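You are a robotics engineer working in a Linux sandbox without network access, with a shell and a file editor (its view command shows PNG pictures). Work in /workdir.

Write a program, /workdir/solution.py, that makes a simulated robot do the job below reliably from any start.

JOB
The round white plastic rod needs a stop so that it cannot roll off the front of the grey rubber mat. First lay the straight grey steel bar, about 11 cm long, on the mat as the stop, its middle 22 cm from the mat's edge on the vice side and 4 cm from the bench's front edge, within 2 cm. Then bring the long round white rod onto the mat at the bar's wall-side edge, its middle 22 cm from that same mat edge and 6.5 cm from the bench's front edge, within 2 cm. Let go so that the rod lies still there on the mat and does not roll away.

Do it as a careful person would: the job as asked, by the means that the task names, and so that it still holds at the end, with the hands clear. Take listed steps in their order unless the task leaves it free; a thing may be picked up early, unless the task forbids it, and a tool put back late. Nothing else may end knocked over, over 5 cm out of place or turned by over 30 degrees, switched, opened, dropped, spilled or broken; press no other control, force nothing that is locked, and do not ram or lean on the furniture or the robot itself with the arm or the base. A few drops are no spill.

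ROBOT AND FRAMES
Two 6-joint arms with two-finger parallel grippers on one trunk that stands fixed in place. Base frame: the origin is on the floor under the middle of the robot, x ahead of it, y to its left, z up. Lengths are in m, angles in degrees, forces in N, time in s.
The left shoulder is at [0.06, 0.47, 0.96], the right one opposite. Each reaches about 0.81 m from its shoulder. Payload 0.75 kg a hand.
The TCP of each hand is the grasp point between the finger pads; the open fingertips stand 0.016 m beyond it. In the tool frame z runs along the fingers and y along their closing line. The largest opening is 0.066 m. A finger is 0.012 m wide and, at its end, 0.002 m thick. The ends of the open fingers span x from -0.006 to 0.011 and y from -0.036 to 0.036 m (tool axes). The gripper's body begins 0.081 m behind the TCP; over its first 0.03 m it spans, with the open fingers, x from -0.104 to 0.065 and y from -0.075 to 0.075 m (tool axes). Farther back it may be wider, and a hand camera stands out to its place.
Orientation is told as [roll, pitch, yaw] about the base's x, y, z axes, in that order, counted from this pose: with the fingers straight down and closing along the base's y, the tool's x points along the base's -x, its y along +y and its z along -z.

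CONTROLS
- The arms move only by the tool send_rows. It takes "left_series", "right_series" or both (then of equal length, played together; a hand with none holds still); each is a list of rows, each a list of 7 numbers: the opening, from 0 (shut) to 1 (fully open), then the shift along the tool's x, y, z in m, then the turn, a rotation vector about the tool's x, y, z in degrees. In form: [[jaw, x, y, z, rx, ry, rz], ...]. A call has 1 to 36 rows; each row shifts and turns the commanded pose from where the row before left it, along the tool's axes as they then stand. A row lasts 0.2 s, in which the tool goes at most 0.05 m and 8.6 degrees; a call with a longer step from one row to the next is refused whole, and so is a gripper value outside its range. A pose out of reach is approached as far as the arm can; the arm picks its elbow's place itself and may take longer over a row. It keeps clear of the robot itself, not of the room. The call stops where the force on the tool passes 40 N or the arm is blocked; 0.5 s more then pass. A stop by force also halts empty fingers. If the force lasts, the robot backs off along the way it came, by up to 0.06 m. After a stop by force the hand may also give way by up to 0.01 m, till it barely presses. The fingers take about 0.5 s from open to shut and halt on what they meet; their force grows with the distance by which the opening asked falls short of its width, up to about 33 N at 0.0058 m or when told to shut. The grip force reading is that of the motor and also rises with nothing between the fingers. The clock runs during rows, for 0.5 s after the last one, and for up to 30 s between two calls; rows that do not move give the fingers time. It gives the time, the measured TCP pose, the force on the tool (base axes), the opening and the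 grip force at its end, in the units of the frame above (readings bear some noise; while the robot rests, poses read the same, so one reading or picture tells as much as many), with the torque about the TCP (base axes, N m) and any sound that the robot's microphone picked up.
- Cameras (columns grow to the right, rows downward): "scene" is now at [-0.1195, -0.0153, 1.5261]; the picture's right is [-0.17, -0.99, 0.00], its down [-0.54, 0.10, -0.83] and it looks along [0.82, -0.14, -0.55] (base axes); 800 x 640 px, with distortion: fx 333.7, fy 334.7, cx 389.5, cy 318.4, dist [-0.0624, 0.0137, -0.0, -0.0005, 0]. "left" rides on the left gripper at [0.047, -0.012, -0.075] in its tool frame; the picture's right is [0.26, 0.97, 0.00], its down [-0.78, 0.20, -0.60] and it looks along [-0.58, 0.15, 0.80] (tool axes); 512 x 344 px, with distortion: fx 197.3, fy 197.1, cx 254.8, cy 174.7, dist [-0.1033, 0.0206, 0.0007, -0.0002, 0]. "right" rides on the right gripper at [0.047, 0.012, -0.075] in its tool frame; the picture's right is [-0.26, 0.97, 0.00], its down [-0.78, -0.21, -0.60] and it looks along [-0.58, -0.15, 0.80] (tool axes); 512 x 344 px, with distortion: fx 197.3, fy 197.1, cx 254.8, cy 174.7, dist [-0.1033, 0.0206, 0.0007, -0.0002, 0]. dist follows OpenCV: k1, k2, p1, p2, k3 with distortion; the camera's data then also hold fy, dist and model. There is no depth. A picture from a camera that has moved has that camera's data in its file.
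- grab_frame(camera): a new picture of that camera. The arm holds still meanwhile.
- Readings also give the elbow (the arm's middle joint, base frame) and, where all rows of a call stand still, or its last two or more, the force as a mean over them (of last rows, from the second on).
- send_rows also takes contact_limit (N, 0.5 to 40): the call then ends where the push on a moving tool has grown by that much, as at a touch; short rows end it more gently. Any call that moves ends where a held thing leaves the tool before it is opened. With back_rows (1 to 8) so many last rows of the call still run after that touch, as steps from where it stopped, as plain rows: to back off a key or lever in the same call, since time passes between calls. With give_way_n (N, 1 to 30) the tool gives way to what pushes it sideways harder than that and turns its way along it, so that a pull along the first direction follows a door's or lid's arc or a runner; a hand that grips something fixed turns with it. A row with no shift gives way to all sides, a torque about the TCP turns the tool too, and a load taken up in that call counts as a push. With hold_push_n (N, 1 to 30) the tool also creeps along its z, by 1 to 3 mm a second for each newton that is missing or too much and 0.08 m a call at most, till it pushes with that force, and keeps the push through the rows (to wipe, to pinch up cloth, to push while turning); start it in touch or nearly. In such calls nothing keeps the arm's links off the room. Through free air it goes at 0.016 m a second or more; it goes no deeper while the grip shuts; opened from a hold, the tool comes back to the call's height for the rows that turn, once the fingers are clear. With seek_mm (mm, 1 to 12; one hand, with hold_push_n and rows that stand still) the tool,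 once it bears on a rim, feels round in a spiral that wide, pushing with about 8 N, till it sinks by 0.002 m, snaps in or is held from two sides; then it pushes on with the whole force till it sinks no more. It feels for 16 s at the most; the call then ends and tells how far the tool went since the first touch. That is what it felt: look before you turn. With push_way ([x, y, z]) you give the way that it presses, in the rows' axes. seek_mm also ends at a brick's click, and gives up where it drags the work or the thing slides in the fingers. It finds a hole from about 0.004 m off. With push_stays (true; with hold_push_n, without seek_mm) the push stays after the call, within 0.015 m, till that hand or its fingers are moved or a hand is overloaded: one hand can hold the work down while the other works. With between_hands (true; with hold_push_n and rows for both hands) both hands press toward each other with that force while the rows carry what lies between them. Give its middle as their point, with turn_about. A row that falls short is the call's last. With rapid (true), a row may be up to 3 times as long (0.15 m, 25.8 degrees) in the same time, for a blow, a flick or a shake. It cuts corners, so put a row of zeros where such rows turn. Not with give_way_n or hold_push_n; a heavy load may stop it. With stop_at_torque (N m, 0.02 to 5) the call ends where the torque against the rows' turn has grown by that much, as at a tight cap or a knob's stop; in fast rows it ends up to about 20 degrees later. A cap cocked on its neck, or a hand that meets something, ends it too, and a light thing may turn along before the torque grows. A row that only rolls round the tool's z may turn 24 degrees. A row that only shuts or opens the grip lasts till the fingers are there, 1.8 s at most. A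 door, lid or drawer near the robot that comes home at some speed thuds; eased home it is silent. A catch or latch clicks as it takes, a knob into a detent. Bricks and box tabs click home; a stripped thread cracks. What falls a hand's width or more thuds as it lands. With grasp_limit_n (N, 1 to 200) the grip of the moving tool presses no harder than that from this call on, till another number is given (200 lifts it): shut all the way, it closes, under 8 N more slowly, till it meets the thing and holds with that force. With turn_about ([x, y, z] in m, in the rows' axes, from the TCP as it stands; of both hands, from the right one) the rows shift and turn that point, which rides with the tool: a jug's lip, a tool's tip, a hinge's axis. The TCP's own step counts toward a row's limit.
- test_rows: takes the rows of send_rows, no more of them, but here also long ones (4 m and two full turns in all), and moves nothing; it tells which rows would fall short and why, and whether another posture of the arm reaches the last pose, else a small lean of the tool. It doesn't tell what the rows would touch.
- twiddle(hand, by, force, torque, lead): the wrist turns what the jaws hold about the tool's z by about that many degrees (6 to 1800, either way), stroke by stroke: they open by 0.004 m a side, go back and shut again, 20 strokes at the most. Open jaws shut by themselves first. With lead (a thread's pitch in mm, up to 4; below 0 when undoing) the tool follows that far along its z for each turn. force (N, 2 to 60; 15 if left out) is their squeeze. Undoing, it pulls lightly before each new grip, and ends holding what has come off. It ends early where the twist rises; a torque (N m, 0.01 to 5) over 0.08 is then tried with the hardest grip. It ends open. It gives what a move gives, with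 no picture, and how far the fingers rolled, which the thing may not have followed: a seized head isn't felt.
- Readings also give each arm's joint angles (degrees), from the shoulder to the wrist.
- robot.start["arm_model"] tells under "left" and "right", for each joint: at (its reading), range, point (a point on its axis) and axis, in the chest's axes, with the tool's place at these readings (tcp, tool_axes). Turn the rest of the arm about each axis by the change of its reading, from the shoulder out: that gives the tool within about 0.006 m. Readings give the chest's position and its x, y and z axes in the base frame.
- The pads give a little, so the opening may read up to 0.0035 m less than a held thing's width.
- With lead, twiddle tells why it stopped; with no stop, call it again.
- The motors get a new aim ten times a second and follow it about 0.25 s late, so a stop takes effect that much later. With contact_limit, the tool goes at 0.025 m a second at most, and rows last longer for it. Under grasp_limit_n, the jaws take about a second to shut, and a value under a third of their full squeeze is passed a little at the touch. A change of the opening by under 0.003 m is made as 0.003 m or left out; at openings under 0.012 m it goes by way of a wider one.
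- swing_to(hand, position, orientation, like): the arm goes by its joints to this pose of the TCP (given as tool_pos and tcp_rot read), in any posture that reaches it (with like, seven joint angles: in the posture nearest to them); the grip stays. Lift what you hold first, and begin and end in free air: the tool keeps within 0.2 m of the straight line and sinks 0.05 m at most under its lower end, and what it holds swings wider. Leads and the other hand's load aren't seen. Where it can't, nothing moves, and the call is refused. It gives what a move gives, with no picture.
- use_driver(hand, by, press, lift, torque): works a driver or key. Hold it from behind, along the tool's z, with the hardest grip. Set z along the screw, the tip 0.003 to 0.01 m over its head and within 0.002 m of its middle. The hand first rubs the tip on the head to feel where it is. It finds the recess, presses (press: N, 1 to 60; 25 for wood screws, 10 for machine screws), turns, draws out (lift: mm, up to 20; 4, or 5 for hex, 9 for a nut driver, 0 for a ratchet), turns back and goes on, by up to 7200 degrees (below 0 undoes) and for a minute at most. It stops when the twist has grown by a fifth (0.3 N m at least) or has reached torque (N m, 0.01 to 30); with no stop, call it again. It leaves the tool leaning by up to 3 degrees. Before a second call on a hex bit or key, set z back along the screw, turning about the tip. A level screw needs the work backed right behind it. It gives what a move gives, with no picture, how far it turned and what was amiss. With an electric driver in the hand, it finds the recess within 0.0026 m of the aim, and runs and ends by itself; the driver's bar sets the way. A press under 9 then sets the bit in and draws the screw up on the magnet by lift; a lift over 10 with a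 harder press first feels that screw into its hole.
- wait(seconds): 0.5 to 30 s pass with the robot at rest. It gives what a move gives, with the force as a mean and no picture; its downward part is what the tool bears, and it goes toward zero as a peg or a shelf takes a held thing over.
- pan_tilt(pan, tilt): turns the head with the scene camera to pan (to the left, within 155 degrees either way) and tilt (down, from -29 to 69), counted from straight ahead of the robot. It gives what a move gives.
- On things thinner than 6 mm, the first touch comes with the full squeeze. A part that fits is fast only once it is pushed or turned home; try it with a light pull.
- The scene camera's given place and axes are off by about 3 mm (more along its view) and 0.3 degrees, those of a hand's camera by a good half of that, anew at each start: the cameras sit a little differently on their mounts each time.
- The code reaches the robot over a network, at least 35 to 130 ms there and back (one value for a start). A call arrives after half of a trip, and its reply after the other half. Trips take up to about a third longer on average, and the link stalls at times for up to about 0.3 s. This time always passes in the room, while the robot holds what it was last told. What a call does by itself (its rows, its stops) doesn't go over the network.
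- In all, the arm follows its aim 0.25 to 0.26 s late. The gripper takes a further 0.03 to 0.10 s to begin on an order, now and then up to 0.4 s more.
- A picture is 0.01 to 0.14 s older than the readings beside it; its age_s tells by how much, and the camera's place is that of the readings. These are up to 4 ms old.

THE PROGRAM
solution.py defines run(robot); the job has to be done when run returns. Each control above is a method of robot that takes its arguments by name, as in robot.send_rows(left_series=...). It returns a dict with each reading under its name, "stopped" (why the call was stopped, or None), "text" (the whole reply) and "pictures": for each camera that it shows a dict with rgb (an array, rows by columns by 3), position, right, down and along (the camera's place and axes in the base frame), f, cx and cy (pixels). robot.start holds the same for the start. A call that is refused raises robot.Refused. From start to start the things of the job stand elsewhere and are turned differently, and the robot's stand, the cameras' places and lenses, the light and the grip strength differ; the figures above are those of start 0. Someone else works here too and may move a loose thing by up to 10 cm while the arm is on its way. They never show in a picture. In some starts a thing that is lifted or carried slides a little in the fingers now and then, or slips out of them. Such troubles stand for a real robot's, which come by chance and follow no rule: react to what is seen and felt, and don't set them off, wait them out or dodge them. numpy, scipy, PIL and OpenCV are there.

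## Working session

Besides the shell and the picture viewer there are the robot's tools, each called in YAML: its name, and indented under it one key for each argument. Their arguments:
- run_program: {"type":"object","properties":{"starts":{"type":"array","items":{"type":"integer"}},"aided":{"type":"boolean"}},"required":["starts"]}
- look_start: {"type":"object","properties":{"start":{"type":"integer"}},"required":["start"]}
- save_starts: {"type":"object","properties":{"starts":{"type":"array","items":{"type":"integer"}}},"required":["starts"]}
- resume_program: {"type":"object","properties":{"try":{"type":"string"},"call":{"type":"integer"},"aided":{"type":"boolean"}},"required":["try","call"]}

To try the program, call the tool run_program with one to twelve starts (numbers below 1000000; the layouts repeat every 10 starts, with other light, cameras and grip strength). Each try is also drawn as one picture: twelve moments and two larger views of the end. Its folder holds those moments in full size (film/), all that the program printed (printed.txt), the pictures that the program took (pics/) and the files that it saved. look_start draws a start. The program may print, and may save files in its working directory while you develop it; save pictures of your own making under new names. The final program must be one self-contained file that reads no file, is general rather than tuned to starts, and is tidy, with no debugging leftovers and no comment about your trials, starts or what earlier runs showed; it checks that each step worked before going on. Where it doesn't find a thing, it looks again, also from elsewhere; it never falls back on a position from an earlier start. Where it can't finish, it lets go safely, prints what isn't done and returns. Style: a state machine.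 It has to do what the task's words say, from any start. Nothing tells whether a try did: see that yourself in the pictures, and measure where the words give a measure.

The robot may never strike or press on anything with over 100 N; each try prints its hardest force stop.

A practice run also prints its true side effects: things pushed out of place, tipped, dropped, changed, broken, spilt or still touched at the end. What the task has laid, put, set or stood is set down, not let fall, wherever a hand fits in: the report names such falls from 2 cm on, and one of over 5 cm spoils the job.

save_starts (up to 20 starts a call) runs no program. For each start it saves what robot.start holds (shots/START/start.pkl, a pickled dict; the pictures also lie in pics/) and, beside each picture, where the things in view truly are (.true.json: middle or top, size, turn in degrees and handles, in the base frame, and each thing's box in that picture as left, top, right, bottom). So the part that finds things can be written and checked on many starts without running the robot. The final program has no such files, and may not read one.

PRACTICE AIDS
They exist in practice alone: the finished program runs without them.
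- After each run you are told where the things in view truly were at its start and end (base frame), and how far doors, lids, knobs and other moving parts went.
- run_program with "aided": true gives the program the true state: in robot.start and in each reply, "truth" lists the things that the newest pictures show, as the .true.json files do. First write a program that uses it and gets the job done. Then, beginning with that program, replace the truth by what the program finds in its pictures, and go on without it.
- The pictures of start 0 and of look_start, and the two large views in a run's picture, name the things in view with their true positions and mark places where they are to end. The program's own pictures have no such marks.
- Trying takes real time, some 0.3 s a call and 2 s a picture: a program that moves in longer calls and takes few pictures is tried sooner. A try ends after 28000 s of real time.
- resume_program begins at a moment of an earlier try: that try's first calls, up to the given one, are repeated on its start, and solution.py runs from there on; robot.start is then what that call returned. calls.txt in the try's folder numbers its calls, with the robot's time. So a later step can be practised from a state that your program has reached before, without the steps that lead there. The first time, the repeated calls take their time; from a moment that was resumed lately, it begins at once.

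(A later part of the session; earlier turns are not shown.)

```bash
cd /workdir && cat src/e_plan.py
```

```text
# ---------------------------------------------------------------- planning

@dataclass(frozen=True)
class Grip:
    """How a hand holds a thing: leaning and off its middle toward the arm's own side, and tilted a little across it."""
    side: str
    lean: float
    offset: float
    tilt: float

    def facing(self, place):
        """The same place, with its axis pointing to the arm's own side."""
        own = SIGN[self.side] * np.pi / 2
        return replace(place, angle=own + line_turn(place.angle - own))

    def pose(self, thing, place):
        """The fingers around the thing, with their tips on the surface that it lies on."""
        axes = (turn_about_up(place.angle + np.pi) @ FINGERS_DOWN
                @ Rotation.from_euler("XY", [self.tilt, -self.lean]).as_matrix())
        depth = TIP - (thing.height / 2 - 0.006 * np.sin(self.lean)) / np.cos(self.lean)
        return Pose(place.middle + self.offset * place.axis - depth * axes[:, 2], axes)


@dataclass(frozen=True)
class Move:
    """One carry by one arm."""
    cost: float
    pick: Grip
    put: Grip
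    source: Place
    target: Place


def gap_between(thing, place, other_thing, other_place):
    """The free space between two lying things."""
    if other_place is None:
        return np.inf
    lines = [p.middle[:2] + np.linspace(-0.5, 0.5, 80)[:, None] * t.length * p.axis[:2]
             for t, p in ((thing, place), (other_thing, other_place))]
    return np.linalg.norm(lines[0][:, None] - lines[1], axis=-1).min() - (thing.width + other_thing.width) / 2


class Planner:
    """Chooses the arm and its grip, and a place to change hands where one arm cannot do it all."""
    CHANGE_OF_HANDS = 5.0
    FINGER_ROOM = 0.005
    LEANS = np.radians(np.arange(-6, 33, 2))
    TILTS = np.radians([0, -3, 3, -6, 6, -10, 10, -14, 14])

    def __init__(self, obstacles, arms, thing):
        self.obstacles, self.bench, self.arms, self.thing = obstacles, obstacles.bench, arms, thing
        offsets = (0.0, 0.02, 0.04) if thing is ROD else (0.0,)
        self.holds = [(lean, offset) for lean in self.LEANS for offset in offsets]
        wrist = box_corners((-0.035, -0.035, -0.125), (0.035, 0.035, -0.230))
        fingers = finger_parts(FINGER_WEDGE, thing.width + 2 * self.FINGER_ROOM)
        parts = [between_corners(part, 5) for part in fingers]
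        parts += [between_corners(part, 2) for part in (HAND_BODY, HAND_CAMERA, HAND_BRACKET, wrist)]
        self.hand = np.unique(np.vstack(parts).round(4), axis=0)

    def clearance(self, arm, pose):
        """The least distance of the hand and of the forearm's underside from the obstacles."""
        inward = (arm.shoulder - pose.wrist) * [1, 1, 0]
        to_elbow = inward / np.linalg.norm(inward) + 0.08 * UP
        forearm = pose.wrist - 0.025 * UP + np.linspace(0, 0.25, 12)[:, None] * to_elbow
        return self.obstacles.clearance(np.vstack([pose.points(self.hand), forearm]))

    def strain(self, grip, place, bound=np.inf):
        """How awkward a grip is: far from upright, near the end of the reach or near an obstacle."""
        strain = (np.degrees(grip.lean) / 25) ** 2 + (grip.offset / 0.05) ** 2 + (np.degrees(grip.tilt) / 5) ** 2
        if strain >= bound:
            return np.inf
        arm, pose = self.arms[grip.side], grip.pose(self.thing, grip.facing(place))
        span = np.linalg.norm(pose.wrist + 0.03 * UP - arm.shoulder)
        if not 0.2 < span < WRIST_REACH - 0.002:
            return np.inf
        clearance = self.clearance(arm, pose)
        if clearance < -0.003:
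            return np.inf
        return strain + (max(span - 0.565, 0) / 0.02) ** 2 + (max(0.02 - clearance, 0) / 0.006) ** 2

    def easiest(self, grips, place):
        """The least strain among these grips, and the grip that has it or None."""
        least, easiest = np.inf, None
        for grip in grips:
            strain = self.strain(grip, place, least)
            if strain < least:
                least, easiest = strain, grip
        return least, easiest

    def choices(self, place, tilts=TILTS):
        """For each arm and each hold, the easiest tilt at this place."""
        return {side: [self.easiest([Grip(side, *hold, tilt) for tilt in tilts], place) for hold in self.holds]
                for side in SIGN}

    @staticmethod
    def carry(source, picks, target, puts):
        """The best carry by one arm. The thing stays level only if the hold is the same at both ends."""
        return min((Move(pick[0] + put[0], pick[1], put[1], source, target) for pick, put in zip(picks, puts)),
                   key=attrgetter("cost"))

    def first_move(self, source, goal, neighbour):
        """The first carry of the easiest way from the source to the goal, or None."""
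        at_source, at_goal = self.choices(source), self.choices(goal, self.TILTS[:5])
        best = min((self.carry(source, at_source[side], goal, at_goal[side]) for side in SIGN), key=attrgetter("cost"))
        for midway in self.midway_places(source, neighbour) if best.cost > self.CHANGE_OF_HANDS else ():
            at_midway = self.choices(midway, self.TILTS[:5])
            for giver, taker in product(SIGN, SIGN):
                first = self.carry(source, at_source[giver], midway, at_midway[giver])
                second = self.carry(midway, at_midway[taker], goal, at_goal[taker])
                cost = first.cost + self.CHANGE_OF_HANDS + second.cost
                if cost < best.cost:
                    best = replace(first, cost=cost)
        if not np.isfinite(best.cost):
            return None
        return replace(best, source=best.pick.facing(best.source), target=best.put.facing(best.target))

    def midway_places(self, source, neighbour):
        """Places wholly on the mat or wholly on the wood, with room for the fingers."""
        nearest = self.thing.length / 2 + 0.012
        for u, v in product(0.044 + np.arange(4) * 0.016, np.r_[nearest, -nearest - np.arange(4) * 0.025]):
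            place = self.bench.place(self.thing, u, v)
            moved = np.linalg.norm(place.middle - source.middle)
            if moved > 0.02 and gap_between(self.thing, place, *neighbour) > 0.016:
                yield place
```

```bash
cd /workdir && cat src/f_job.py
```

```text
# ---------------------------------------------------------------- the job

# Heights above the grasp, and the u at which things are carried past the bar's place.
SEARCH_LOOK = 0.130
FAR_LOOK = 0.090
NEAR_LOOK = 0.040
LIFT = 0.027
LANE = 0.077

# From the bar's middle to the rod's: with a finger between them, the most that the open hand spans, and at the end.
ROD_LAID = 0.0295
ROD_SPANNED = 0.0355
ROD_SNUG = 0.0235


class State(Enum):
    STOW = auto()
    SURVEY = auto()
    SEARCH = auto()
    PLAN = auto()
    APPROACH = auto()
    GRASP = auto()
    CARRY = auto()
    LINE_UP = auto()
    SET_DOWN = auto()
    RELEASE = auto()
    SNUG = auto()
    WATCH = auto()
    RECOVER = auto()
    GIVE_UP = auto()
    DONE = auto()


class Job:
    """Each state is a method that returns the next state. A Setback leads to RECOVER and a fresh survey."""
    MOST_PLANS = 20
    MOST_SETBACKS = 12

    def __init__(self, robot):
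        self.rig = Rig(robot)
        self.arms = {side: Arm(self.rig, side) for side in SIGN}
        self.head = np.array(robot.start["pictures"]["scene"]["position"])
        self.bench = self.obstacles = None
        self.places = {BAR: None, ROD: None}
        self.rod_from_bar = None
        self.laid = {BAR: 0, ROD: 0}
        self.plans = self.setbacks = 0
        self.thing = self.planner = self.move = self.arm = self.grip = self.grasp_pose = self.put_pose = None
        self.trouble = ""

    def run(self):
        state = State.STOW
        while state is not State.DONE:
            try:
                state = getattr(self, state.name.lower())()
            except Setback as setback:
                self.setbacks += 1
                self.trouble = str(setback)
                print(f"{state.name}: {setback}")
                state = State.RECOVER if self.setbacks < self.MOST_SETBACKS else State.GIVE_UP

    # ---- looking

    def head_view(self, point, aside, lower):
        x, y, z = point - self.head
        self.rig.do("pan_tilt", pan=float(np.degrees(np.arctan2(y, x)) * 0.8 + aside),
                    tilt=float(np.clip(np.degrees(np.arctan2(-z, np.hypot(x, y))) + lower, 30, 66)))
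        return self.rig.view("scene")

    @staticmethod
    def sight(view, thing, expected, along, across, turn):
        """Where a hand's camera sees a thing, in the terms of that arm's readings."""
        place = Outline(view, thing, expected, FROM_HAND).fit(along, across, turn)
        if place.score < 0.3:
            raise Setback(f"the hand's camera does not find the {thing.name} where it was")
        return replace(place, middle=np.r_[place.middle[:2], expected.middle[2]])

    def sight_pair(self, bar, reach):
        """The bar near this place, and the way from its middle to the rod that was laid behind it."""
        view = self.arm.view()
        bar = self.sight(view, BAR, bar, 2 * reach, reach, 0.1)
        view.hide(bar.corners(BAR), 0)
        expected = Place(bar.middle + ROD_LAID * self.wallward(bar) + UP * (ROD.height - BAR.height) / 2, bar.angle)
        return bar, self.sight(view, ROD, expected, 0.02, 0.016, 0.14).middle - bar.middle

    def wallward(self, place):
        """The direction across a place that leads to the wall."""
        return place.across * np.sign(place.across @ heading(self.bench.angle))

    def goal(self, thing):
        return self.bench.place(thing, *thing.goal)

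    def neighbour(self, thing):
        other = ROD if thing is BAR else BAR
        return other, self.places[other]

    def is_placed(self, thing):
        """The bar counts against the bench, the rod against the bar. Repeated corrections widen the tolerance."""
        place, bar = self.places[thing], self.places[BAR]
        if place is None or bar is None:
            return False
        leeway = 0.003 if self.laid[thing] > 1 else 0.0
        u, v = self.bench.coordinates(place.middle)[:2] - thing.goal
        if thing is BAR:
            askew, in_line = line_turn(place.angle - self.goal(BAR).angle), abs(u) < 0.008 + leeway
        else:
            behind = (place.middle - bar.middle) @ self.wallward(bar)
            askew, in_line = line_turn(place.angle - bar.angle), 0.012 < behind < ROD_SPANNED and u < 0.013 + leeway
        return in_line and abs(v) < 0.009 + leeway and abs(askew) < np.radians(8)

    @property
    def is_last_leg(self):
        return np.allclose(self.move.target.middle, self.goal(self.thing).middle)

    # ---- moving

    def reach_over(self, pose, height):
        """From above, to where the hand's camera has the whole of a thing in view."""
        self.arm.parked = False
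        self.arm.move(pose.at_height(TRANSIT_Z), pace=0.04)
        self.arm.move(self.lookout(pose, height))

    @staticmethod
    def lookout(pose, height):
        return pose.shifted(height * UP + 0.015 * pose.axes[:, 0] * [1, 1, 0])

    def check_hold(self):
        if not self.arm.holds(self.thing):
            raise Setback(f"the {self.thing.name} is not in the fingers")

    def let_go(self):
        """Open a little and rise straight, so that no finger drags the thing or its neighbour."""
        self.arm.set_opening(self.arm.opening + (0.007 if self.thing is ROD else 0.012))
        self.arm.rise(0.035)

    def make_free(self):
        """Set down what is still held, and get the fingers clear."""
        arm = self.arm
        if arm is None or arm.parked:
            return
        if self.thing and arm.holds(self.thing):
            arm.lower_to_touch(arm.pose.at_height(BENCH_Z - 0.01))
            self.let_go()
        elif arm.pose.position[2] < MAT_Z + 0.06:
            arm.rise(0.03)

    def park_arms(self):
        for arm in self.arms.values():
            arm.park()

    def route(self):
        """The places that the carried thing passes: across into a free lane, along it, and on to the target."""
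        source, target = self.move.source, self.move.target
        (u, v, _), (to_u, to_v, _) = self.bench.coordinates(np.array([source.middle, target.middle]))
        if self.thing is BAR:
            lane = np.clip(u, to_u, max(to_u, LANE))
            stops = [(lane, v), (lane, max(to_v, min(v, -0.07))), (to_u, to_v)]
        elif self.is_last_leg:
            stops = [(LANE, v), (LANE, to_v)]
        else:
            stops = [(max(to_u, LANE), v), (max(to_u, LANE), to_v), (to_u, to_v)]
        return [replace(self.bench.place(self.thing, *stop), angle=target.angle) for stop in stops]

    def carrying_height(self, route):
        """How far above the wood the thing passes over the mat's edge and its neighbour."""
        other, place = self.neighbour(self.thing)
        ends = [self.move.source] + route
        passed = [replace(b, middle=middle) for a, b in zip(ends, route) for middle in np.linspace(a.middle, b.middle, 20)]
        if all(gap_between(self.thing, passing, other, place) > 0.008 for passing in passed):
            return LIFT
        return max(LIFT, place.middle[2] + other.height / 2 - BENCH_Z + 0.015)

    # ---- the states

    def stow(self):
        self.park_arms()
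        return State.SURVEY

    def survey(self):
        """With the head's camera, from up to three directions."""
        self.places = {BAR: None, ROD: None}
        for aside, lower in ((0, 0), (20, 8), (-20, -8)):
            if self.bench is None:
                self.bench = find_bench(self.head_view(np.array([0.4, 0.0, BENCH_Z]), 2 * aside, lower))
            if self.bench is None:
                continue
            view = self.head_view(self.bench.corner, aside, lower)
            bench = find_bench(view)
            if bench is None:
                continue
            self.bench, self.obstacles = bench, Obstacles(view, bench)
            bar = find_thing(view, bench, self.obstacles.vice, BAR) or self.places[BAR]
            rod = find_thing(view, bench, self.obstacles.vice, ROD, behind=bar) or self.places[ROD]
            if bar and rod is None and self.rod_from_bar is not None:
                rod = Place(bar.middle + self.rod_from_bar, bar.angle)
            self.places = {BAR: bar, ROD: rod}
            if bar and rod:
                return State.PLAN
        if self.obstacles is None:
            raise Setback("the bench's front edge and the mat are not found")
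        return State.SEARCH

    def search(self):
        """What the head's camera misses may lie behind something, so a hand's camera looks from above."""
        for thing in (BAR, ROD):
            other, beside = self.neighbour(thing)
            spots = [self.bench.place(thing, 0.08, v) for v in (0.12, 0.0, -0.12, -0.24)]
            if beside:
                spots.insert(0, self.bench.place(thing, *self.bench.coordinates(beside.middle)[:2]))
            for spot in spots:
                self.places[thing] = self.places[thing] or self.look_around(thing, spot)
        self.park_arms()
        return State.PLAN

    def look_around(self, thing, spot):
        grips = [Grip(side, lean, 0.0, 0.0) for side in SIGN for lean in Planner.LEANS]
        grip = Planner(self.obstacles, self.arms, thing).easiest(grips, spot)[1]
        if grip is None:
            return None
        if self.arm is not self.arms[grip.side]:
            self.park_arms()
        self.arm, spot = self.arms[grip.side], grip.facing(spot)
        self.reach_over(grip.pose(thing, spot), SEARCH_LOOK)
        view, error = self.arm.view(), np.zeros(3)
        other, beside = self.neighbour(thing)
        if beside and np.linalg.norm(beside.middle - spot.middle) < 0.08:
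            seen = self.sight(view, other, beside, 0.04, 0.025, 0.1)
            view.hide(seen.corners(other), 1)
            error = seen.middle - beside.middle
        found = Outline(view, thing, spot, FROM_HAND).fit(0.07, 0.09, 0.6)
        u, v, _ = self.bench.coordinates(found.middle - error)
        found = replace(self.bench.place(thing, u, v), angle=found.angle, score=found.score)
        return found if found.score > 0.6 and u > 0 and self.obstacles.clearance(found.middle[None]) > 0.003 else None

    def plan(self):
        thing = self.thing = next((thing for thing in (BAR, ROD) if not self.is_placed(thing)), None)
        if thing is None:
            print("Done: the bar lies on the mat as the stop, and the rod lies still at its wall side.")
            return State.DONE
        self.plans += 1
        if self.plans > self.MOST_PLANS or self.places[thing] is None:
            self.trouble = f"the {thing.name} is not found" if self.places[thing] is None else "too many attempts"
            return State.GIVE_UP
        self.rod_from_bar = None
        self.planner = Planner(self.obstacles, self.arms, thing)
        self.move = self.planner.first_move(self.places[thing], self.goal(thing), self.neighbour(thing))
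        if self.move is None:
            raise Setback(f"no hand can safely take the {thing.name} where it lies")
        self.arm = self.arms[self.move.pick.side]
        return State.APPROACH

    def approach(self):
        """Look again and again on the way down, until the thing has kept its place between two near looks."""
        arm, thing, grip, source = self.arm, self.thing, self.move.pick, self.move.source
        self.reach_over(grip.pose(thing, source), FAR_LOOK)
        first = seen = self.sight(arm.view(), thing, source, 0.05, 0.03, 0.15)
        if np.linalg.norm(first.middle - source.middle) > 0.035:
            raise Setback(f"the {thing.name} is no longer where it was")
        finger = 0.010 if thing is ROD else 0.004
        room = min((gap_between(thing, source, *self.neighbour(thing)) - finger) / 2,
                   Planner.FINGER_ROOM + self.planner.clearance(arm, grip.pose(thing, source)))
        arm.set_opening(thing.width + 2 * np.clip(room, 0.0035, 0.008))
        for look in range(5):
            arm.settle(grip.pose(thing, seen).shifted(NEAR_LOOK * UP), 0.003)
            before, seen = seen, self.sight(arm.view(), thing, seen, 0.03, 0.012, 0.08)
            along, across = (seen.middle - first.middle) @ np.array([seen.axis, seen.across]).T
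            if abs(along) > 0.02 or abs(across) > 0.012:
                raise Setback(f"the {thing.name} is no longer where it was")
            if thing is ROD:
                seen = replace(seen, middle=seen.middle - along * seen.axis)
            if look and abs((seen.middle - before.middle) @ seen.across) < 0.002:
                self.grasp_pose = grip.pose(thing, seen)
                return State.GRASP
        raise Setback(f"the {thing.name} does not lie still")

    def grasp(self):
        self.arm.touch_down(self.grasp_pose)
        self.arm.set_opening(0.0)
        self.check_hold()
        return State.CARRY

    def carry(self):
        """Low over the bench, so that a slip does no harm."""
        arm, thing, move = self.arm, self.thing, self.move
        held, planned, across = arm.pose, move.pick.pose(thing, move.source), move.source.across
        misreading = held.position - planned.position - across * ((held.position - self.grasp_pose.position) @ across)
        twist = turn_about_up(planned.offset_to(self.grasp_pose)[5])

        def holding_at(grip, place):
            pose = grip.pose(thing, place)
            return Pose(pose.position + misreading, twist @ pose.axes)

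        self.put_pose = holding_at(move.put, move.target)
        route = self.route()
        z = max(held.position[2], planned.position[2]) + self.carrying_height(route)
        z -= self.bench.surface(move.source.middle) - BENCH_Z
        start = held.at_height(z)
        arm.settle(start, 0.004)
        self.check_hold()
        for grip, place in zip([move.pick, move.put, move.put], route):
            waypoint = arm.within_reach(holding_at(grip, place).at_height(z))
            if np.linalg.norm(start.offset_to(waypoint)) > 0.005:
                for pose in start.line_to(waypoint, 0.10, 0.5):
                    arm.move(pose, pace=0.012)
                    self.check_hold()
                start = waypoint
        return State.LINE_UP

    def line_up(self):
        """The head's camera sets the held thing's place along the edge, the hand's camera the rod's beside the bar."""
        arm, thing, move = self.arm, self.thing, self.move
        still_to_go = self.put_pose.position - arm.pose.position
        expected = replace(move.target, middle=move.target.middle - still_to_go)
        seen = Outline(arm.view("scene"), thing, expected, HELD).fit(0.04, 0.015, 0.08)
        if seen.score > 0.35:
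            self.put_pose = self.put_pose.shifted(expected.axis * ((expected.middle - seen.middle) @ expected.axis))
        if thing is BAR or not self.is_last_leg:
            return State.SET_DOWN

        misreading = self.put_pose.position - move.put.pose(ROD, move.target).position
        bar = replace(move.put.facing(self.places[BAR]), middle=self.places[BAR].middle + misreading)
        abreast = -move.put.offset * move.target.axis
        if move.put.offset:
            arm.move(arm.pose.shifted(abreast), pace=0.012)
        for _ in range(2):
            view = arm.view()
            view.hide(arm.held_corners(ROD, move.put.lean), 3)
            bar = self.sight(view, BAR, bar, 0.012, 0.014, 0.1)
            back, rod = self.wallward(bar), move.target.middle + misreading
            rod = rod + back * (ROD_LAID - (rod - bar.middle) @ back)
            self.put_pose = move.put.pose(ROD, Place(rod, bar.angle))
            arm.settle(self.put_pose.shifted(0.020 * UP + abreast), 0.002)
            self.check_hold()
        return State.SET_DOWN

    def set_down(self):
        self.arm.touch_down(self.put_pose)
        self.check_hold()
        return State.RELEASE

    def release(self):
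        self.let_go()
        self.laid[self.thing] += self.is_last_leg
        return State.SNUG if self.thing is ROD and self.is_last_leg else State.STOW

    def spanning(self, bar, centre):
        """The open hand over both things, its middle this far behind the bar's."""
        return self.grip.pose(BAR, replace(bar, middle=bar.middle + centre * self.wallward(bar)))

    def snug(self):
        """A finger needed room between the two, so the open hand now spans both and eases the rod up to the bar."""
        arm, bar = self.arm, self.move.put.facing(self.places[BAR])
        rear_finger_lower = np.radians(-3) * (bar.across @ self.wallward(bar))
        grips = [Grip(arm.side, lean, 0.0, rear_finger_lower) for lean in Planner.LEANS]
        self.grip = Planner(self.obstacles, self.arms, BAR).easiest(grips, bar)[1] or self.move.put
        arm.set_opening(FULL_OPENING)
        arm.move(self.lookout(self.spanning(bar, 0.008), FAR_LOOK))
        bar, _ = self.sight_pair(bar, 0.02)
        for _ in range(3):
            arm.settle(self.spanning(bar, 0.008).shifted(NEAR_LOOK * UP), 0.003)
            bar, to_rod = self.sight_pair(bar, 0.01)
            behind = to_rod @ self.wallward(bar)
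            if not ROD_SNUG + 0.003 < behind < ROD_SPANNED:
                break
            front, rear = -BAR.width / 2 - 0.001, ROD_SNUG + ROD.width / 2
            centre = max((front + rear) / 2, behind + ROD.width / 2 + 0.004 - FULL_OPENING / 2)
            arm.touch_down(self.spanning(bar, centre))
            arm.ease_opening(2 * (centre - front))
            arm.set_opening(FULL_OPENING - 0.008)
            arm.rise(0.035)
            arm.set_opening(FULL_OPENING)
        arm.move(self.lookout(self.spanning(bar, 0.008), FAR_LOOK))
        return State.WATCH

    def watch(self):
        """The rod has to keep its place. The bar may hide it from the head's camera, so that place is kept in mind."""
        bar, before = self.sight_pair(self.grip.facing(self.places[BAR]), 0.02)
        self.rig.do("wait", seconds=2.0)
        bar, after = self.sight_pair(bar, 0.005)
        if abs((after - before) @ bar.across) > 0.001:
            raise Setback("the white rod is not at rest")
        self.rod_from_bar = after
        return State.STOW

    def recover(self):
        self.make_free()
        return State.STOW

    def give_up(self):
        try:
            self.make_free()
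            self.park_arms()
        except Setback as setback:
            print(f"The hands could not be stowed: {setback}")
        undone = " and the ".join(thing.name for thing in (BAR, ROD) if not self.is_placed(thing))
        print(f"Not done: laying the {undone} ({self.trouble})." if undone else f"Not confirmed: {self.trouble}.")
        return State.DONE


def run(robot):
    Job(robot).run()
```

```bash
cd /workdir && cat src/b_fit.py src/c_scene.py
```

```text
# ---------------------------------------------------------------- pictures

class View:
    """One picture with its camera, and the parts of it that are hidden."""

    def __init__(self, picture):
        self.rgb = picture["rgb"].astype(np.float32)
        self.position = np.array(picture["position"], np.float32)
        self.axes = np.array([picture["right"], picture["down"], picture["along"]], np.float32)
        self.lens = [float(picture["f"]), float(picture.get("fy", picture["f"])),
                     float(picture["cx"]), float(picture["cy"])]
        self.dist = [float(k) for k in picture.get("dist", np.zeros(5))]
        self.clear = np.zeros(self.rgb.shape[:2], np.float32)
        self.clear[3:-3, 3:-3] = 1

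    def project(self, points):
        """Pixels of base-frame points; points beside or behind the camera fall far outside."""
        seen = (np.asarray(points, np.float32) - self.position).reshape(-1, 3) @ self.axes.T
        depth = np.maximum(seen[:, 2], 0.45 * np.hypot(seen[:, 0], seen[:, 1]) + 1e-6)
        x, y = seen[:, 0] / depth, seen[:, 1] / depth
        k1, k2, p1, p2, k3 = self.dist
        fx, fy, cx, cy = self.lens
        r2 = x * x + y * y
        gain = 1 + r2 * (k1 + r2 * (k2 + r2 * k3))
        pixels = np.stack([fx * (x * gain + 2 * p1 * x * y + p2 * (r2 + 2 * x * x)) + cx,
                           fy * (y * gain + 2 * p2 * x * y + p1 * (r2 + 2 * y * y)) + cy], -1)
        return pixels.reshape(np.shape(points)[:-1] + (2,))

    def sample(self, image, points):
        """Values of an image at a two-dimensional array of base-frame points."""
        return cv2.remap(image, self.project(points), None, cv2.INTER_LINEAR)

    def hide(self, corners, margin):
        """Mark what lies behind a convex solid as hidden, with a margin in pixels."""
        hull = cv2.convexHull(np.round(self.project(between_corners(corners))).astype(np.int32))
        cv2.fillConvexPoly(self.clear, hull, 0)
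        if margin:
            cv2.polylines(self.clear, [hull], True, 0, 2 * margin)


# How far a fit may stray in rise, pitch and roll.
LYING = (0.0005, 0.005, 0.005)
HELD = (0.002, 0.03, 0.01)
FROM_HAND = (0.004, 0.06, 0.06)


class Outline:
    """Fits the outline of the bar or the rod to the edges in a view.

    A guess is (along, across, turn, rise, pitch, roll), counted from an expected place. The last three
    take up the error of the camera's given pose and the tilt of a thing that is held.
    """
    SAMPLES = 14
    BATCH = 4000

    def __init__(self, view, thing, expected, slack):
        self.view, self.thing, self.expected, self.slack = view, thing, expected, np.array(slack)
        around = expected.middle + np.mgrid[-0.08:0.08:15j, -0.08:0.08:15j, 0:1].reshape(3, 1, -1).T
        shown = view.sample(view.clear, around)[:, 0] > 0.5
        level = max(np.median(view.sample(view.rgb, around)[shown]), 40) if shown.any() else 128
        red, green, blue = np.moveaxis(view.rgb / np.float32(level), -1, 0)
        self.channels = [blue] if thing is ROD else [(red + green + blue) / 3, 1.5 * (red - blue)]
        self.maps = {}

    def gradients(self, blur):
        """The rod is whiter than all around it, so its edges have a sign. The bar mirrors, so its have none."""
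        if blur not in self.maps:
            smooth = [cv2.GaussianBlur(channel, (0, 0), blur) for channel in self.channels]
            gain = 2.5 * np.hypot(blur, 0.9) / 8
            slopes = [(cv2.Sobel(s, -1, 1, 0, scale=gain), cv2.Sobel(s, -1, 0, 1, scale=gain)) for s in smooth]
            if self.thing is ROD:
                layers = [*slopes[0], np.zeros_like(smooth[0])]
            else:
                layers = [sum(s[i] * s[j] for s in slopes) for i, j in ((0, 0), (0, 1), (1, 1))]
            self.maps[blur] = np.dstack(layers + [self.view.clear])
        return self.maps[blur]

    def frames(self, guesses):
        place = self.expected
        middle = place.middle + guesses[:, [0, 1, 3]] @ np.array([place.axis, place.across, UP])
        angles = np.column_stack([place.angle + guesses[:, 2], guesses[:, 4], guesses[:, 5]])
        return middle, np.moveaxis(Rotation.from_euler("ZYX", angles).as_matrix(), -1, 0)

    def edges(self, guesses):
        """Each edge as (start, end, weight), running clockwise around the thing as the camera sees it."""
        middle, (along, across, up) = self.frames(guesses)
        sight = self.view.position - middle
        half_length = along * self.thing.length / 2
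        if self.thing is ROD:
            across = np.cross(sight, along)
            across /= np.linalg.norm(across, axis=1, keepdims=True)
            top = middle
        else:
            top = middle + up * self.thing.height / 2
        half_width = across * self.thing.width / 2
        ring = [top + a * half_length + b * half_width for a, b in ((-1, 1), (1, 1), (1, -1), (-1, -1))]
        edges = []
        for i, outward in enumerate((across, along, -across, -along)):
            start, end = ring[i], ring[(i + 1) % 4]
            weight = np.full(len(guesses), 0.4 if i % 2 else 1.0)
            if self.thing is BAR:
                ray = self.view.position - (start + end) / 2
                facing = np.clip(4 * np.sum(ray * outward, 1) / np.linalg.norm(ray, axis=1) - 0.3, 0, 1)
                drop = up * self.thing.height
                edges.append((start - drop, end - drop, weight * facing / 2))
                weight = weight * (1 - facing / 2)
            edges.append((start, end, weight))
        return [edge for edge in edges if edge[2].any()]

    def evidence(self, guesses, blur):
        """Up to 1 where a clear edge lies all along the outline, below 0 where there is none; and the share in view."""
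        share = np.linspace(0.06, 0.94, self.SAMPLES, dtype=np.float32)[:, None]
        total = shown = 0
        for start, end, weight in self.edges(guesses):
            steps = share if np.linalg.norm(end[0] - start[0]) > 0.05 else share[3:-2:4]
            start, end = start.astype(np.float32)[:, None], end.astype(np.float32)[:, None]
            pixels = self.view.project(start + (end - start) * steps)
            tangent = np.gradient(pixels, axis=1)
            tangent /= np.hypot(tangent[..., 0], tangent[..., 1])[..., None] + 1e-6
            nx, ny = -tangent[..., 1], tangent[..., 0]
            a, b, c, clear = np.moveaxis(cv2.remap(self.gradients(blur), pixels, None, cv2.INTER_LINEAR), -1, 0)
            if self.thing is ROD:
                contrast = np.maximum(a * nx + b * ny, 0)
            else:
                contrast = np.sqrt(np.maximum(a * nx * nx + 2 * b * nx * ny + c * ny * ny, 0))
            total = total + weight * np.mean(clear * (contrast - 0.08) / (contrast + 0.08), 1)
            shown = shown + weight * np.mean(clear, 1)
        return total / 2.8, shown / 2.8

    def merit(self, guesses, blur):
        parts = [self.evidence(guesses[i:i + self.BATCH], blur)[0] for i in range(0, len(guesses), self.BATCH)]
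        return np.concatenate(parts) - 0.01 * np.sum((guesses[:, 3:] / self.slack) ** 2, 1)

    def fit(self, along, across, turn):
        """The best place within these ranges of the expected one."""
        pixel = np.linalg.norm(self.view.position - self.expected.middle) / self.view.lens[0]
        coarse = float(np.clip(0.002 / pixel, 0.8, 2.5))
        step = np.array([0.004, 0.002, 0.004 / self.thing.length])
        ranges = [np.arange(-np.ceil(r / s), np.ceil(r / s) + 1) * s for r, s in zip((along, across, turn), step)]
        grid = np.stack(np.meshgrid(*ranges, [0], [0], [0], indexing="ij"), -1).reshape(-1, 6)
        merit = self.merit(grid, coarse)
        random = np.random.default_rng(0)
        results = []
        for _ in range(3):
            seed = grid[np.argmax(merit)]
            merit[np.all(np.abs(grid[:, :3] - seed[:3]) <= 2.5 * step, 1)] = -np.inf
            guess, spread = seed, np.diag(np.r_[step, 0.6 * self.slack] ** 2)
            for blur in [coarse] * 3 + [0.8] * 9:
                guesses = guess + random.standard_normal((300, 6)) @ np.linalg.cholesky(spread).T
                best = guesses[np.argsort(-self.merit(guesses, blur))[:30]]
                spread = 0.25 * spread + 0.75 * (best - guess).T @ (best - guess) / len(best)
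                guess = best.mean(0)
            results.append((self.merit(guess[None], 0.8)[0], guess))
        score, guess = max(results, key=lambda result: result[0])
        score /= max(self.evidence(guess[None], 0.8)[1][0], 0.4)
        return Place(self.frames(guess[None])[0][0], self.expected.angle + guess[2], float(score))




# ---------------------------------------------------------------- the bench

@dataclass(frozen=True)
class Bench:
    """The corner where the mat's edge meets the front edge, and the angle of u."""
    corner: np.ndarray
    angle: float

    def point(self, u, v, z):
        return self.corner + np.stack(np.broadcast_arrays(u, v, z), -1) @ turn_about_up(self.angle).T

    def coordinates(self, points):
        return (points - self.corner) @ turn_about_up(self.angle)

    def surface(self, point):
        return MAT_Z if self.coordinates(point)[1] < 0 else BENCH_Z

    def place(self, thing, u, v):
        """The thing lying here, parallel to the front edge."""
        return Place(self.point(u, v, (MAT_Z if v < 0 else BENCH_Z) + thing.height / 2), self.angle + np.pi / 2)


def plan_view(view, bench, us, vs, z):
    """The picture redrawn from above, rows along u and columns along v, as logarithms of its colours."""
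    points = bench.point(us[:, None], vs[None], z)
    return np.log(view.sample(view.rgb, points) + 15), view.sample(view.clear, points) > 0.5


def warmth(photo):
    return photo[..., 0] - photo[..., 2]


def box_means(image, cell):
    """A function that gives, for every cell, the image's mean over a box placed relative to that cell."""
    def mean(u0, u1, v0, v1):
        rows, columns = max(round((u1 - u0) / cell), 1), max(round((v1 - v0) / cell), 1)
        blurred = cv2.blur(image, (columns, rows), anchor=(0, 0))
        return np.roll(blurred, (-round(u0 / cell), -round(v0 / cell)), (0, 1))
    return mean


def distinct(found, position, distance, count):
    """The first few of the found that lie at least this far apart."""
    kept = []
    for item in found:
        if len(kept) < count and all(np.linalg.norm(position(item) - position(other)) > distance for other in kept):
            kept.append(item)
    return kept


def likely_benches(view):
    """The few spots with warm wood to their left, even grey mat to their right and darkness in front."""
    cell = 0.004
    us, vs = np.arange(0.05, 0.95, cell), np.arange(-1.1, 1.1, cell)
    wood, mat = (0.0, 0.10, 0.0, 0.16), (0.0, 0.08, -0.30, 0.0)
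    found = []
    for angle in np.radians([-12, -6, 0, 6, 12]):
        frame = Bench(np.zeros(3), angle)
        photo, shown = plan_view(view, frame, us, vs, BENCH_Z)
        light, warm = box_means(photo.mean(-1), cell), box_means(warmth(photo), cell)
        mottle = np.sqrt(np.maximum(box_means(warmth(photo) ** 2, cell)(*mat) - warm(*mat) ** 2, 0))
        signs = [warm(*wood) - warm(*mat) - 2 * mottle,
                 light(0.0, 0.02, 0.0, 0.16) - light(-0.02, 0.0, 0.0, 0.16),
                 light(0.01, 0.04, -0.30, 0.0) - light(-0.03, 0.0, -0.30, 0.0),
                 box_means(shown.astype(np.float32), cell)(-0.04, 0.10, -0.30, 0.16) > 0.9]
        score = np.prod(np.maximum(signs, 0), 0)
        for i, j in np.argwhere((score == cv2.dilate(score, np.ones((25, 25)))) & (score > 0.02)):
            found.append((score[i, j], Bench(frame.point(us[i], vs[j], 0.0), angle)))
    return distinct([bench for _, bench in sorted(found, key=lambda item: -item[0])], attrgetter("corner"), 0.1, 4)


def steepest_rise(profiles, positions):
    """Where each column of profiles rises most steeply."""
    return positions[np.argmax(cv2.Sobel(cv2.GaussianBlur(profiles, (1, 0), 1.5), -1, 0, 1, ksize=1), 0)]


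def fit_front_edge(view, bench, wooden):
    """The bench turned and shifted onto the line where wood meets darkness, and how many points lie on it."""
    us, vs = np.arange(-0.025, 0.025, 0.001), np.arange(-1.0, 0.9, 0.005)
    photo, shown = plan_view(view, bench, us, vs, BENCH_Z)
    light = photo.mean(-1)
    usable = shown.all(0) & (warmth(photo)[-12:].mean(0) > wooden) & (light[-12:].mean(0) - light[:12].mean(0) > 0.5)
    if usable.sum() < 5:
        return bench, 0
    front = np.column_stack([vs, steepest_rise(light, us)])[usable].astype(np.float32)
    dv, du, v, u = cv2.fitLine(front, cv2.DIST_WELSCH, 0.002, 1e-5, 1e-5).ravel().astype(float)
    support = np.sum(np.abs((front - (v, u)) @ (du, -dv)) < 0.002)
    return Bench(bench.point(u - v * du / dv, 0.0, 0.0), bench.angle - np.arctan(du / dv)), support


def fit_bench(view, rough):
    """The exact corner near a rough one, or None where the two edges are not there."""
    wooden = wood_threshold(view, rough)
    fits = [fit_front_edge(view, replace(rough, angle=rough.angle + turn), wooden)
            for turn in np.radians(np.arange(-9, 10, 1.5))]
    bench, support = fit_front_edge(view, max(fits, key=lambda fit: fit[1])[0], wooden)
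    vs = np.arange(-0.025, 0.025, 0.001)
    edge_z = BENCH_Z if bench.coordinates(view.position)[1] > 0 else MAT_Z
    photo, shown = plan_view(view, bench, np.arange(0.01, 0.12, 0.002), vs, edge_z)
    warm = warmth(photo)
    usable = shown.all(1) & (warm[:, -8:].mean(1) > wooden) & (warm[:, :8].mean(1) < wooden)
    if support < 40 or usable.sum() < 15:
        return None
    side = np.median(steepest_rise(np.ascontiguousarray(warm.T), vs)[usable])
    return replace(bench, corner=bench.point(0.0, side, 0.0))


def find_bench(view):
    return next(filter(None, (fit_bench(view, rough) for rough in likely_benches(view))), None)


def wood_threshold(view, bench):
    return np.mean([warmth(colour) for colour in surface_colours(view, bench)])


def surface_colours(view, bench):
    """The colours of the bare wood and of the mat in this picture."""
    us = np.arange(0.01, 0.19, 0.004)
    return [np.median(plan_view(view, bench, us, vs, BENCH_Z)[0], (0, 1))
            for vs in (np.arange(0.01, 0.20, 0.004), np.arange(-0.45, -0.02, 0.004))]


class Obstacles:
    """What the hands keep clear of, in bench coordinates: boxes at the vice, rounded rods along the grinder."""

    # From the near edge of the vice's base plate: its plate, jaws, work, body and foot, then the things at the wall.
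    AT_VICE = np.array([[(-0.005, 0.000, 0.0), (0.175, 0.200, 0.886)],
                        [(-0.150, 0.030, 0.0), (0.020, 0.170, 1.005)],
                        [(-0.045, 0.070, 0.0), (0.010, 0.125, 1.042)],
                        [(0.020, 0.050, 0.0), (0.170, 0.150, 1.005)],
                        [(0.010, 0.018, 0.0), (0.130, 0.180, 0.910)],
                        [(0.238, -0.060, 0.0), (0.400, 0.070, 1.090)],
                        [(0.310, -1.000, 0.0), (0.600, 0.500, 1.100)]])
    # From the grinder's handle toward its hose, as (from, to, height, radius): disc, spindle, body, lever, hose.
    ALONG_GRINDER = np.array([(-0.126, -0.124, 0.909, 0.026), (-0.120, -0.060, 0.909, 0.009),
                              (-0.055, 0.070, 0.909, 0.021), (-0.025, 0.075, 0.943, 0.011),
                              (0.070, 0.330, 0.905, 0.012)])

    def __init__(self, view, bench):
        self.bench = bench
        self.vice = self.find_vice(view)
        self.boxes = self.AT_VICE + (0.0, self.vice, 0.0)
        self.grinder = self.find_grinder(view)

    def find_vice(self, view):
        """Where the bare wood beside the mat ends."""
        vs = np.arange(0.05, 0.50, 0.002)
        photo, _ = plan_view(view, self.bench, np.arange(0.02, 0.17, 0.002), vs, BENCH_Z)
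        covered = np.mean(warmth(photo) > wood_threshold(view, self.bench), 0) < 0.25
        return vs[np.argmax(covered)] if covered.any() else vs[-1]

    def find_grinder(self, view):
        """The middle of its purple handle and the direction to its red hose, or None."""
        us, vs = np.arange(0.03, 0.30, 0.003), np.arange(-0.50, 0.15, 0.003)
        photo, shown = plan_view(view, self.bench, us, vs, self.ALONG_GRINDER[0, 2])
        red, green, blue = np.moveaxis(photo - surface_colours(view, self.bench)[1], -1, 0)
        cells = np.stack(np.meshgrid(us, vs, indexing="ij"), -1)
        purple = cells[shown & (red - green > 0.25) & (blue - green > 0.12) & (red - blue < 0.45)]
        if len(purple) < 80:
            return None
        handle = np.median(purple, 0)
        hose = cells[shown & (red - green > 0.6) & (red - blue > 0.6)] - handle
        hose = hose[np.abs(np.linalg.norm(hose, axis=1) - 0.20) < 0.05]
        return (handle, np.median(hose, 0) / np.linalg.norm(np.median(hose, 0))) if len(hose) > 30 else None

    def clearance(self, points):
        """The least distance of these base-frame points from the obstacles, below 0 inside of one."""
        points = self.bench.coordinates(points)[:, None]
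        beyond = np.maximum(self.boxes[:, 0] - points, points - self.boxes[:, 1])
        least = np.min(np.linalg.norm(np.maximum(beyond, 0), axis=-1) + np.minimum(beyond.max(-1), 0))
        if self.grinder is None:
            return least
        (handle, (du, dv)), (first, last, height, radius) = self.grinder, self.ALONG_GRINDER.T
        along, aside = (points[..., :2] - handle) @ (du, dv), (points[..., :2] - handle) @ (dv, -du)
        squares = (along - np.clip(along, first, last)) ** 2 + aside ** 2 + (points[..., 2] - height) ** 2
        return min(least, np.min(np.sqrt(squares) - radius))


def rod_score(blue, grey, cell):
    """How well a thin white line of the rod's length, lying along the rows among grey things, fits each cell."""
    half = ROD.length / 2
    blue, grey = box_means(blue, cell), box_means(grey, cell)
    beside = np.maximum(blue(-0.012, -0.008, 0, cell), blue(0.010, 0.014, 0, cell))
    ridge = box_means(np.clip((blue(-cell, 2 * cell, 0, cell) - beside) / 0.12, 0, 1), cell)
    beyond = (ridge(0, cell, half + 0.006, half + 0.036) + ridge(0, cell, -half - 0.036, -half - 0.006)) / 2
    calm = np.maximum(grey(-0.040, -0.010, -half, half), grey(0.010, 0.040, -half, half))
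    return (ridge(0, cell, -half, half) - beyond) * calm ** 2


def bar_score(odd, grey, cell):
    """How well a grey strip of the bar's size, lying along the rows with bare surface around, fits each cell."""
    half = BAR.length / 2
    steel, odd = box_means(odd * grey, cell), box_means(odd, cell)
    around = [(-0.040, -0.026, -half, half), (0.024, 0.038, -half, half),
              (-0.016, 0.016, half + 0.008, half + 0.028), (-0.016, 0.016, -half - 0.028, -half - 0.008)]
    return steel(-0.018, 0.018, -half, half) - np.mean([odd(*box) for box in around], 0)


def likely_places(view, bench, vice, thing):
    """The few places between the vice and the middle of the mat that look most like the thing."""
    cell, size = 0.002, 440
    steps = (np.arange(size) - size / 2) * cell
    square = Bench(bench.point(0.10, -0.06, 0.0), bench.angle)
    photo, _ = plan_view(view, square, steps, steps, (BENCH_Z + MAT_Z + thing.height) / 2)
    u, v, _ = np.moveaxis(bench.coordinates(square.point(steps[:, None], steps[None], 0.0)), -1, 0)
    wood, mat = surface_colours(view, bench)
    change = photo - np.where(v[..., None] > 0, wood, mat)
    odd = np.clip((np.hypot(change.mean(-1), 1.3 * warmth(change)) - 0.08) / 0.12, 0, 1)
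    light, warm = (photo - mat).mean(-1), warmth(photo - mat)
    grey = (np.abs(light) < 0.5) & (np.abs(warm - 0.18) < 0.3) & (np.abs((photo - mat)[..., 1] - light) < 0.06)
    allowed = (u > 0) & (u < 0.26) & (v > -0.40) & (v < vice)
    layers = np.dstack([photo[..., 2] if thing is ROD else odd, grey, allowed]).astype(np.float32)
    found = []
    for turn in np.arange(-90, 90, 2.0):
        frame = replace(square, angle=bench.angle + np.radians(turn))
        turned = cv2.warpAffine(layers, cv2.getRotationMatrix2D((size / 2, size / 2), -turn, 1), (size, size))
        look, grey, allowed = cv2.split(turned)
        score = (rod_score if thing is ROD else bar_score)(look, grey, cell) * allowed
        for i, j in np.argwhere((score == cv2.dilate(score, np.ones((15, 31)))) & (score > 0.15)):
            point = frame.point(steps[i], steps[j], 0.0)
            point[2] = bench.surface(point) + thing.height / 2
            found.append(Place(point, frame.angle + np.pi / 2, score[i, j]))
    return distinct(sorted(found, key=lambda place: -place.score), attrgetter("middle"), 0.05, 3)


def find_thing(view, bench, vice, thing, behind=None):
    """The likely place whose outline fits best, or None. The bar may hide some of a rod that lies behind it."""
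    likely = likely_places(view, bench, vice, thing)
    if behind:
        view.hide(behind.corners(BAR), 0)
    found = []
    for guess in likely:
        place = Outline(view, thing, guess, LYING).fit(0.012, 0.008, 0.08)
        if place.score > 0.35:
            found.append(replace(place, score=place.score + guess.score))
    best = max(found, key=lambda place: place.score, default=None)
    return best if best and best.score > (1.3 if thing is ROD else 0.95) else None
```

```bash
cd /workdir && cat dev/t_plan.py dev/build.py; cat dev/t_force.py; ls runs dev
```

```text
import sys,time,pickle; sys.path.insert(0,'dev')
import os; os.environ['OPENBLAS_NUM_THREADS']='1'
exec(''.join(open(f'src/{n}.py').read() for n in('a_head','b_fit','c_scene','d_arm','e_plan')))
from vis import things; from kin import COR
runs={s:f'runs/003_start{s}' for s in(1,2,3,5,7)}; runs.update({s:f'runs/004_start{s}' for s in(0,4,6,8,9)})
class R: pass
def setup(s):
    L=pickle.load(open(runs[s]+'/log.pkl','rb')); T=things(L[0][2]); T.update(things(L[6][2]))
    r=R(); r.start=L[0][2]; rig=Rig(r); arms={h:Arm(rig,h) for h in SIGN}
    b=Bench(np.array([COR[s][0],COR[s][1]-.0055,0]),0.)
    ob=Obstacles.__new__(Obstacles); ob.bench=b; ob.vice=.225; ob.boxes=ob.AT_VICE+(0,.225,0); ob.grinder=(np.array([.152,-.086]),-np.array([np.sin(.2),np.cos(.2)]))
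    P={BAR:Place(np.array(T['tarnished steel bar']['centre']),np.pi/2),ROD:Place(np.array(T['long white rod']['centre']),np.pi/2)}
    return arms,b,ob,P
if __name__=='__main__':
  for s in range(10):
    arms,b,ob,P=setup(s)
    for th,ot in((BAR,ROD),(ROD,BAR)):
        out='%d %s'%(s,th.name[-3:]); t0=time.time(); pl=Planner(ob,arms,th); g=b.place(th,*th.goal)
        for k in range(3):
            m=pl.first_move(P[th],g,(ot,P[ot]))
            if m is None: out+=' NONE'; break
            a=arms[m.pick.side]; p1,p2=m.pick.pose(th,m.source),m.put.pose(th,m.target)
            out+=' | %s off %.2f c%.1f lean %.0f tilt %.0f %.0f to %s span %.3f %.3f clr %.3f %.3f'%(m.pick.side[0],m.pick.offset,m.cost,*np.degrees([m.pick.lean,m.pick.tilt,m.put.tilt]),b.coordinates(m.target.middle)[:2].round(3),*[np.linalg.norm(p.wrist+.03*UP-a.shoulder) for p in(p1,p2)],pl.clearance(a,p1),pl.clearance(a,p2))
            P[th]=m.target
            if np.linalg.norm(m.target.middle-g.middle)<1e-3: break
        print(out,'%.1fs'%(time.time()-t0))
  print(len(pl.hand))
import sys,glob
s=''.join(open(f).read() for f in sorted(glob.glob('/workdir/src/*.py')))
if 'final' not in sys.argv: s+=open('/workdir/dev/harness.py').read()
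for x in sys.argv[1:]:
    if x.endswith('.py'): s+=open(x).read()
compile(s,'solution.py','exec'); open('/workdir/solution.py','w').write(s); print(len(s.splitlines()),'lines')
import sys,pickle,glob; import numpy as np
from scipy.spatial.transform import Rotation
D=[]
for f in [f for a in sys.argv[1:] for f in sorted(glob.glob(a+'/log.pkl'))]:
    L=pickle.load(open(f,'rb'))
    for n,k,o in L:
        if n!='send_rows': continue
        for s in('left','right'):
            if s+'_series' not in k: continue
            m=L[0][2]['arm_model'][s]; sh=np.array(m['point'][1])+L[0][2]['chest position']
            R=Rotation.from_euler('xyz',o[s+'_tcp_rot'],degrees=True).as_matrix()@np.diag([-1,1,-1]); w=np.array(o[s+'_tool_pos'])-.2*R[:,2]
            D.append((np.linalg.norm(w-sh),o[s+'_joint angles'][3],np.linalg.norm(o[s+'_contact_force']),'force' in (o['stopped'] or ''),.02<o[s+'_grip_width']<.03 and k[s+'_series'][0][0]==0))
D=np.array(D); print(sh)
for a,b in zip(e:=[.2,.4,.48,.52,.54,.55,.56,.565,.57,.575,.58,.585,.59,.6],e[1:]):
    s=''
    for load in(0,1):
        d=D[(D[:,0]>=a)&(D[:,0]<b)&(D[:,4]==load)]
        if len(d): s+=' | load%d n%3d j3 %.0f F90 %.0f max %.0f stops %d'%(load,len(d),d[:,1].mean(),np.percentile(d[:,2],90),d[:,2].max(),d[:,3].sum())
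    print('%.3f-%.3f'%(a,b),s)
dev:
base.py
build.py
ed.py
harness.py
kin.py
mont.py
rep.py
show.py
src_ctx2
t_b.py
t_bench.py
t_col.py
t_force.py
t_hand.py
t_held.py
t_lag.py
t_look.py
t_map.py
t_plan.py
t_q.py
t_rise.py
t_scene.py
vis.py

runs:
002_start1
003_start0
003_start1
003_start2
003_start3
003_start4
003_start5
003_start6
003_start7
003_start8
003_start9
004_start0
004_start4
004_start6
004_start8
004_start9
005_start5
006_start2
006_start3
007_start0
007_start1
007_start4
008_start0
009_start0
009_start4
009_start8
```

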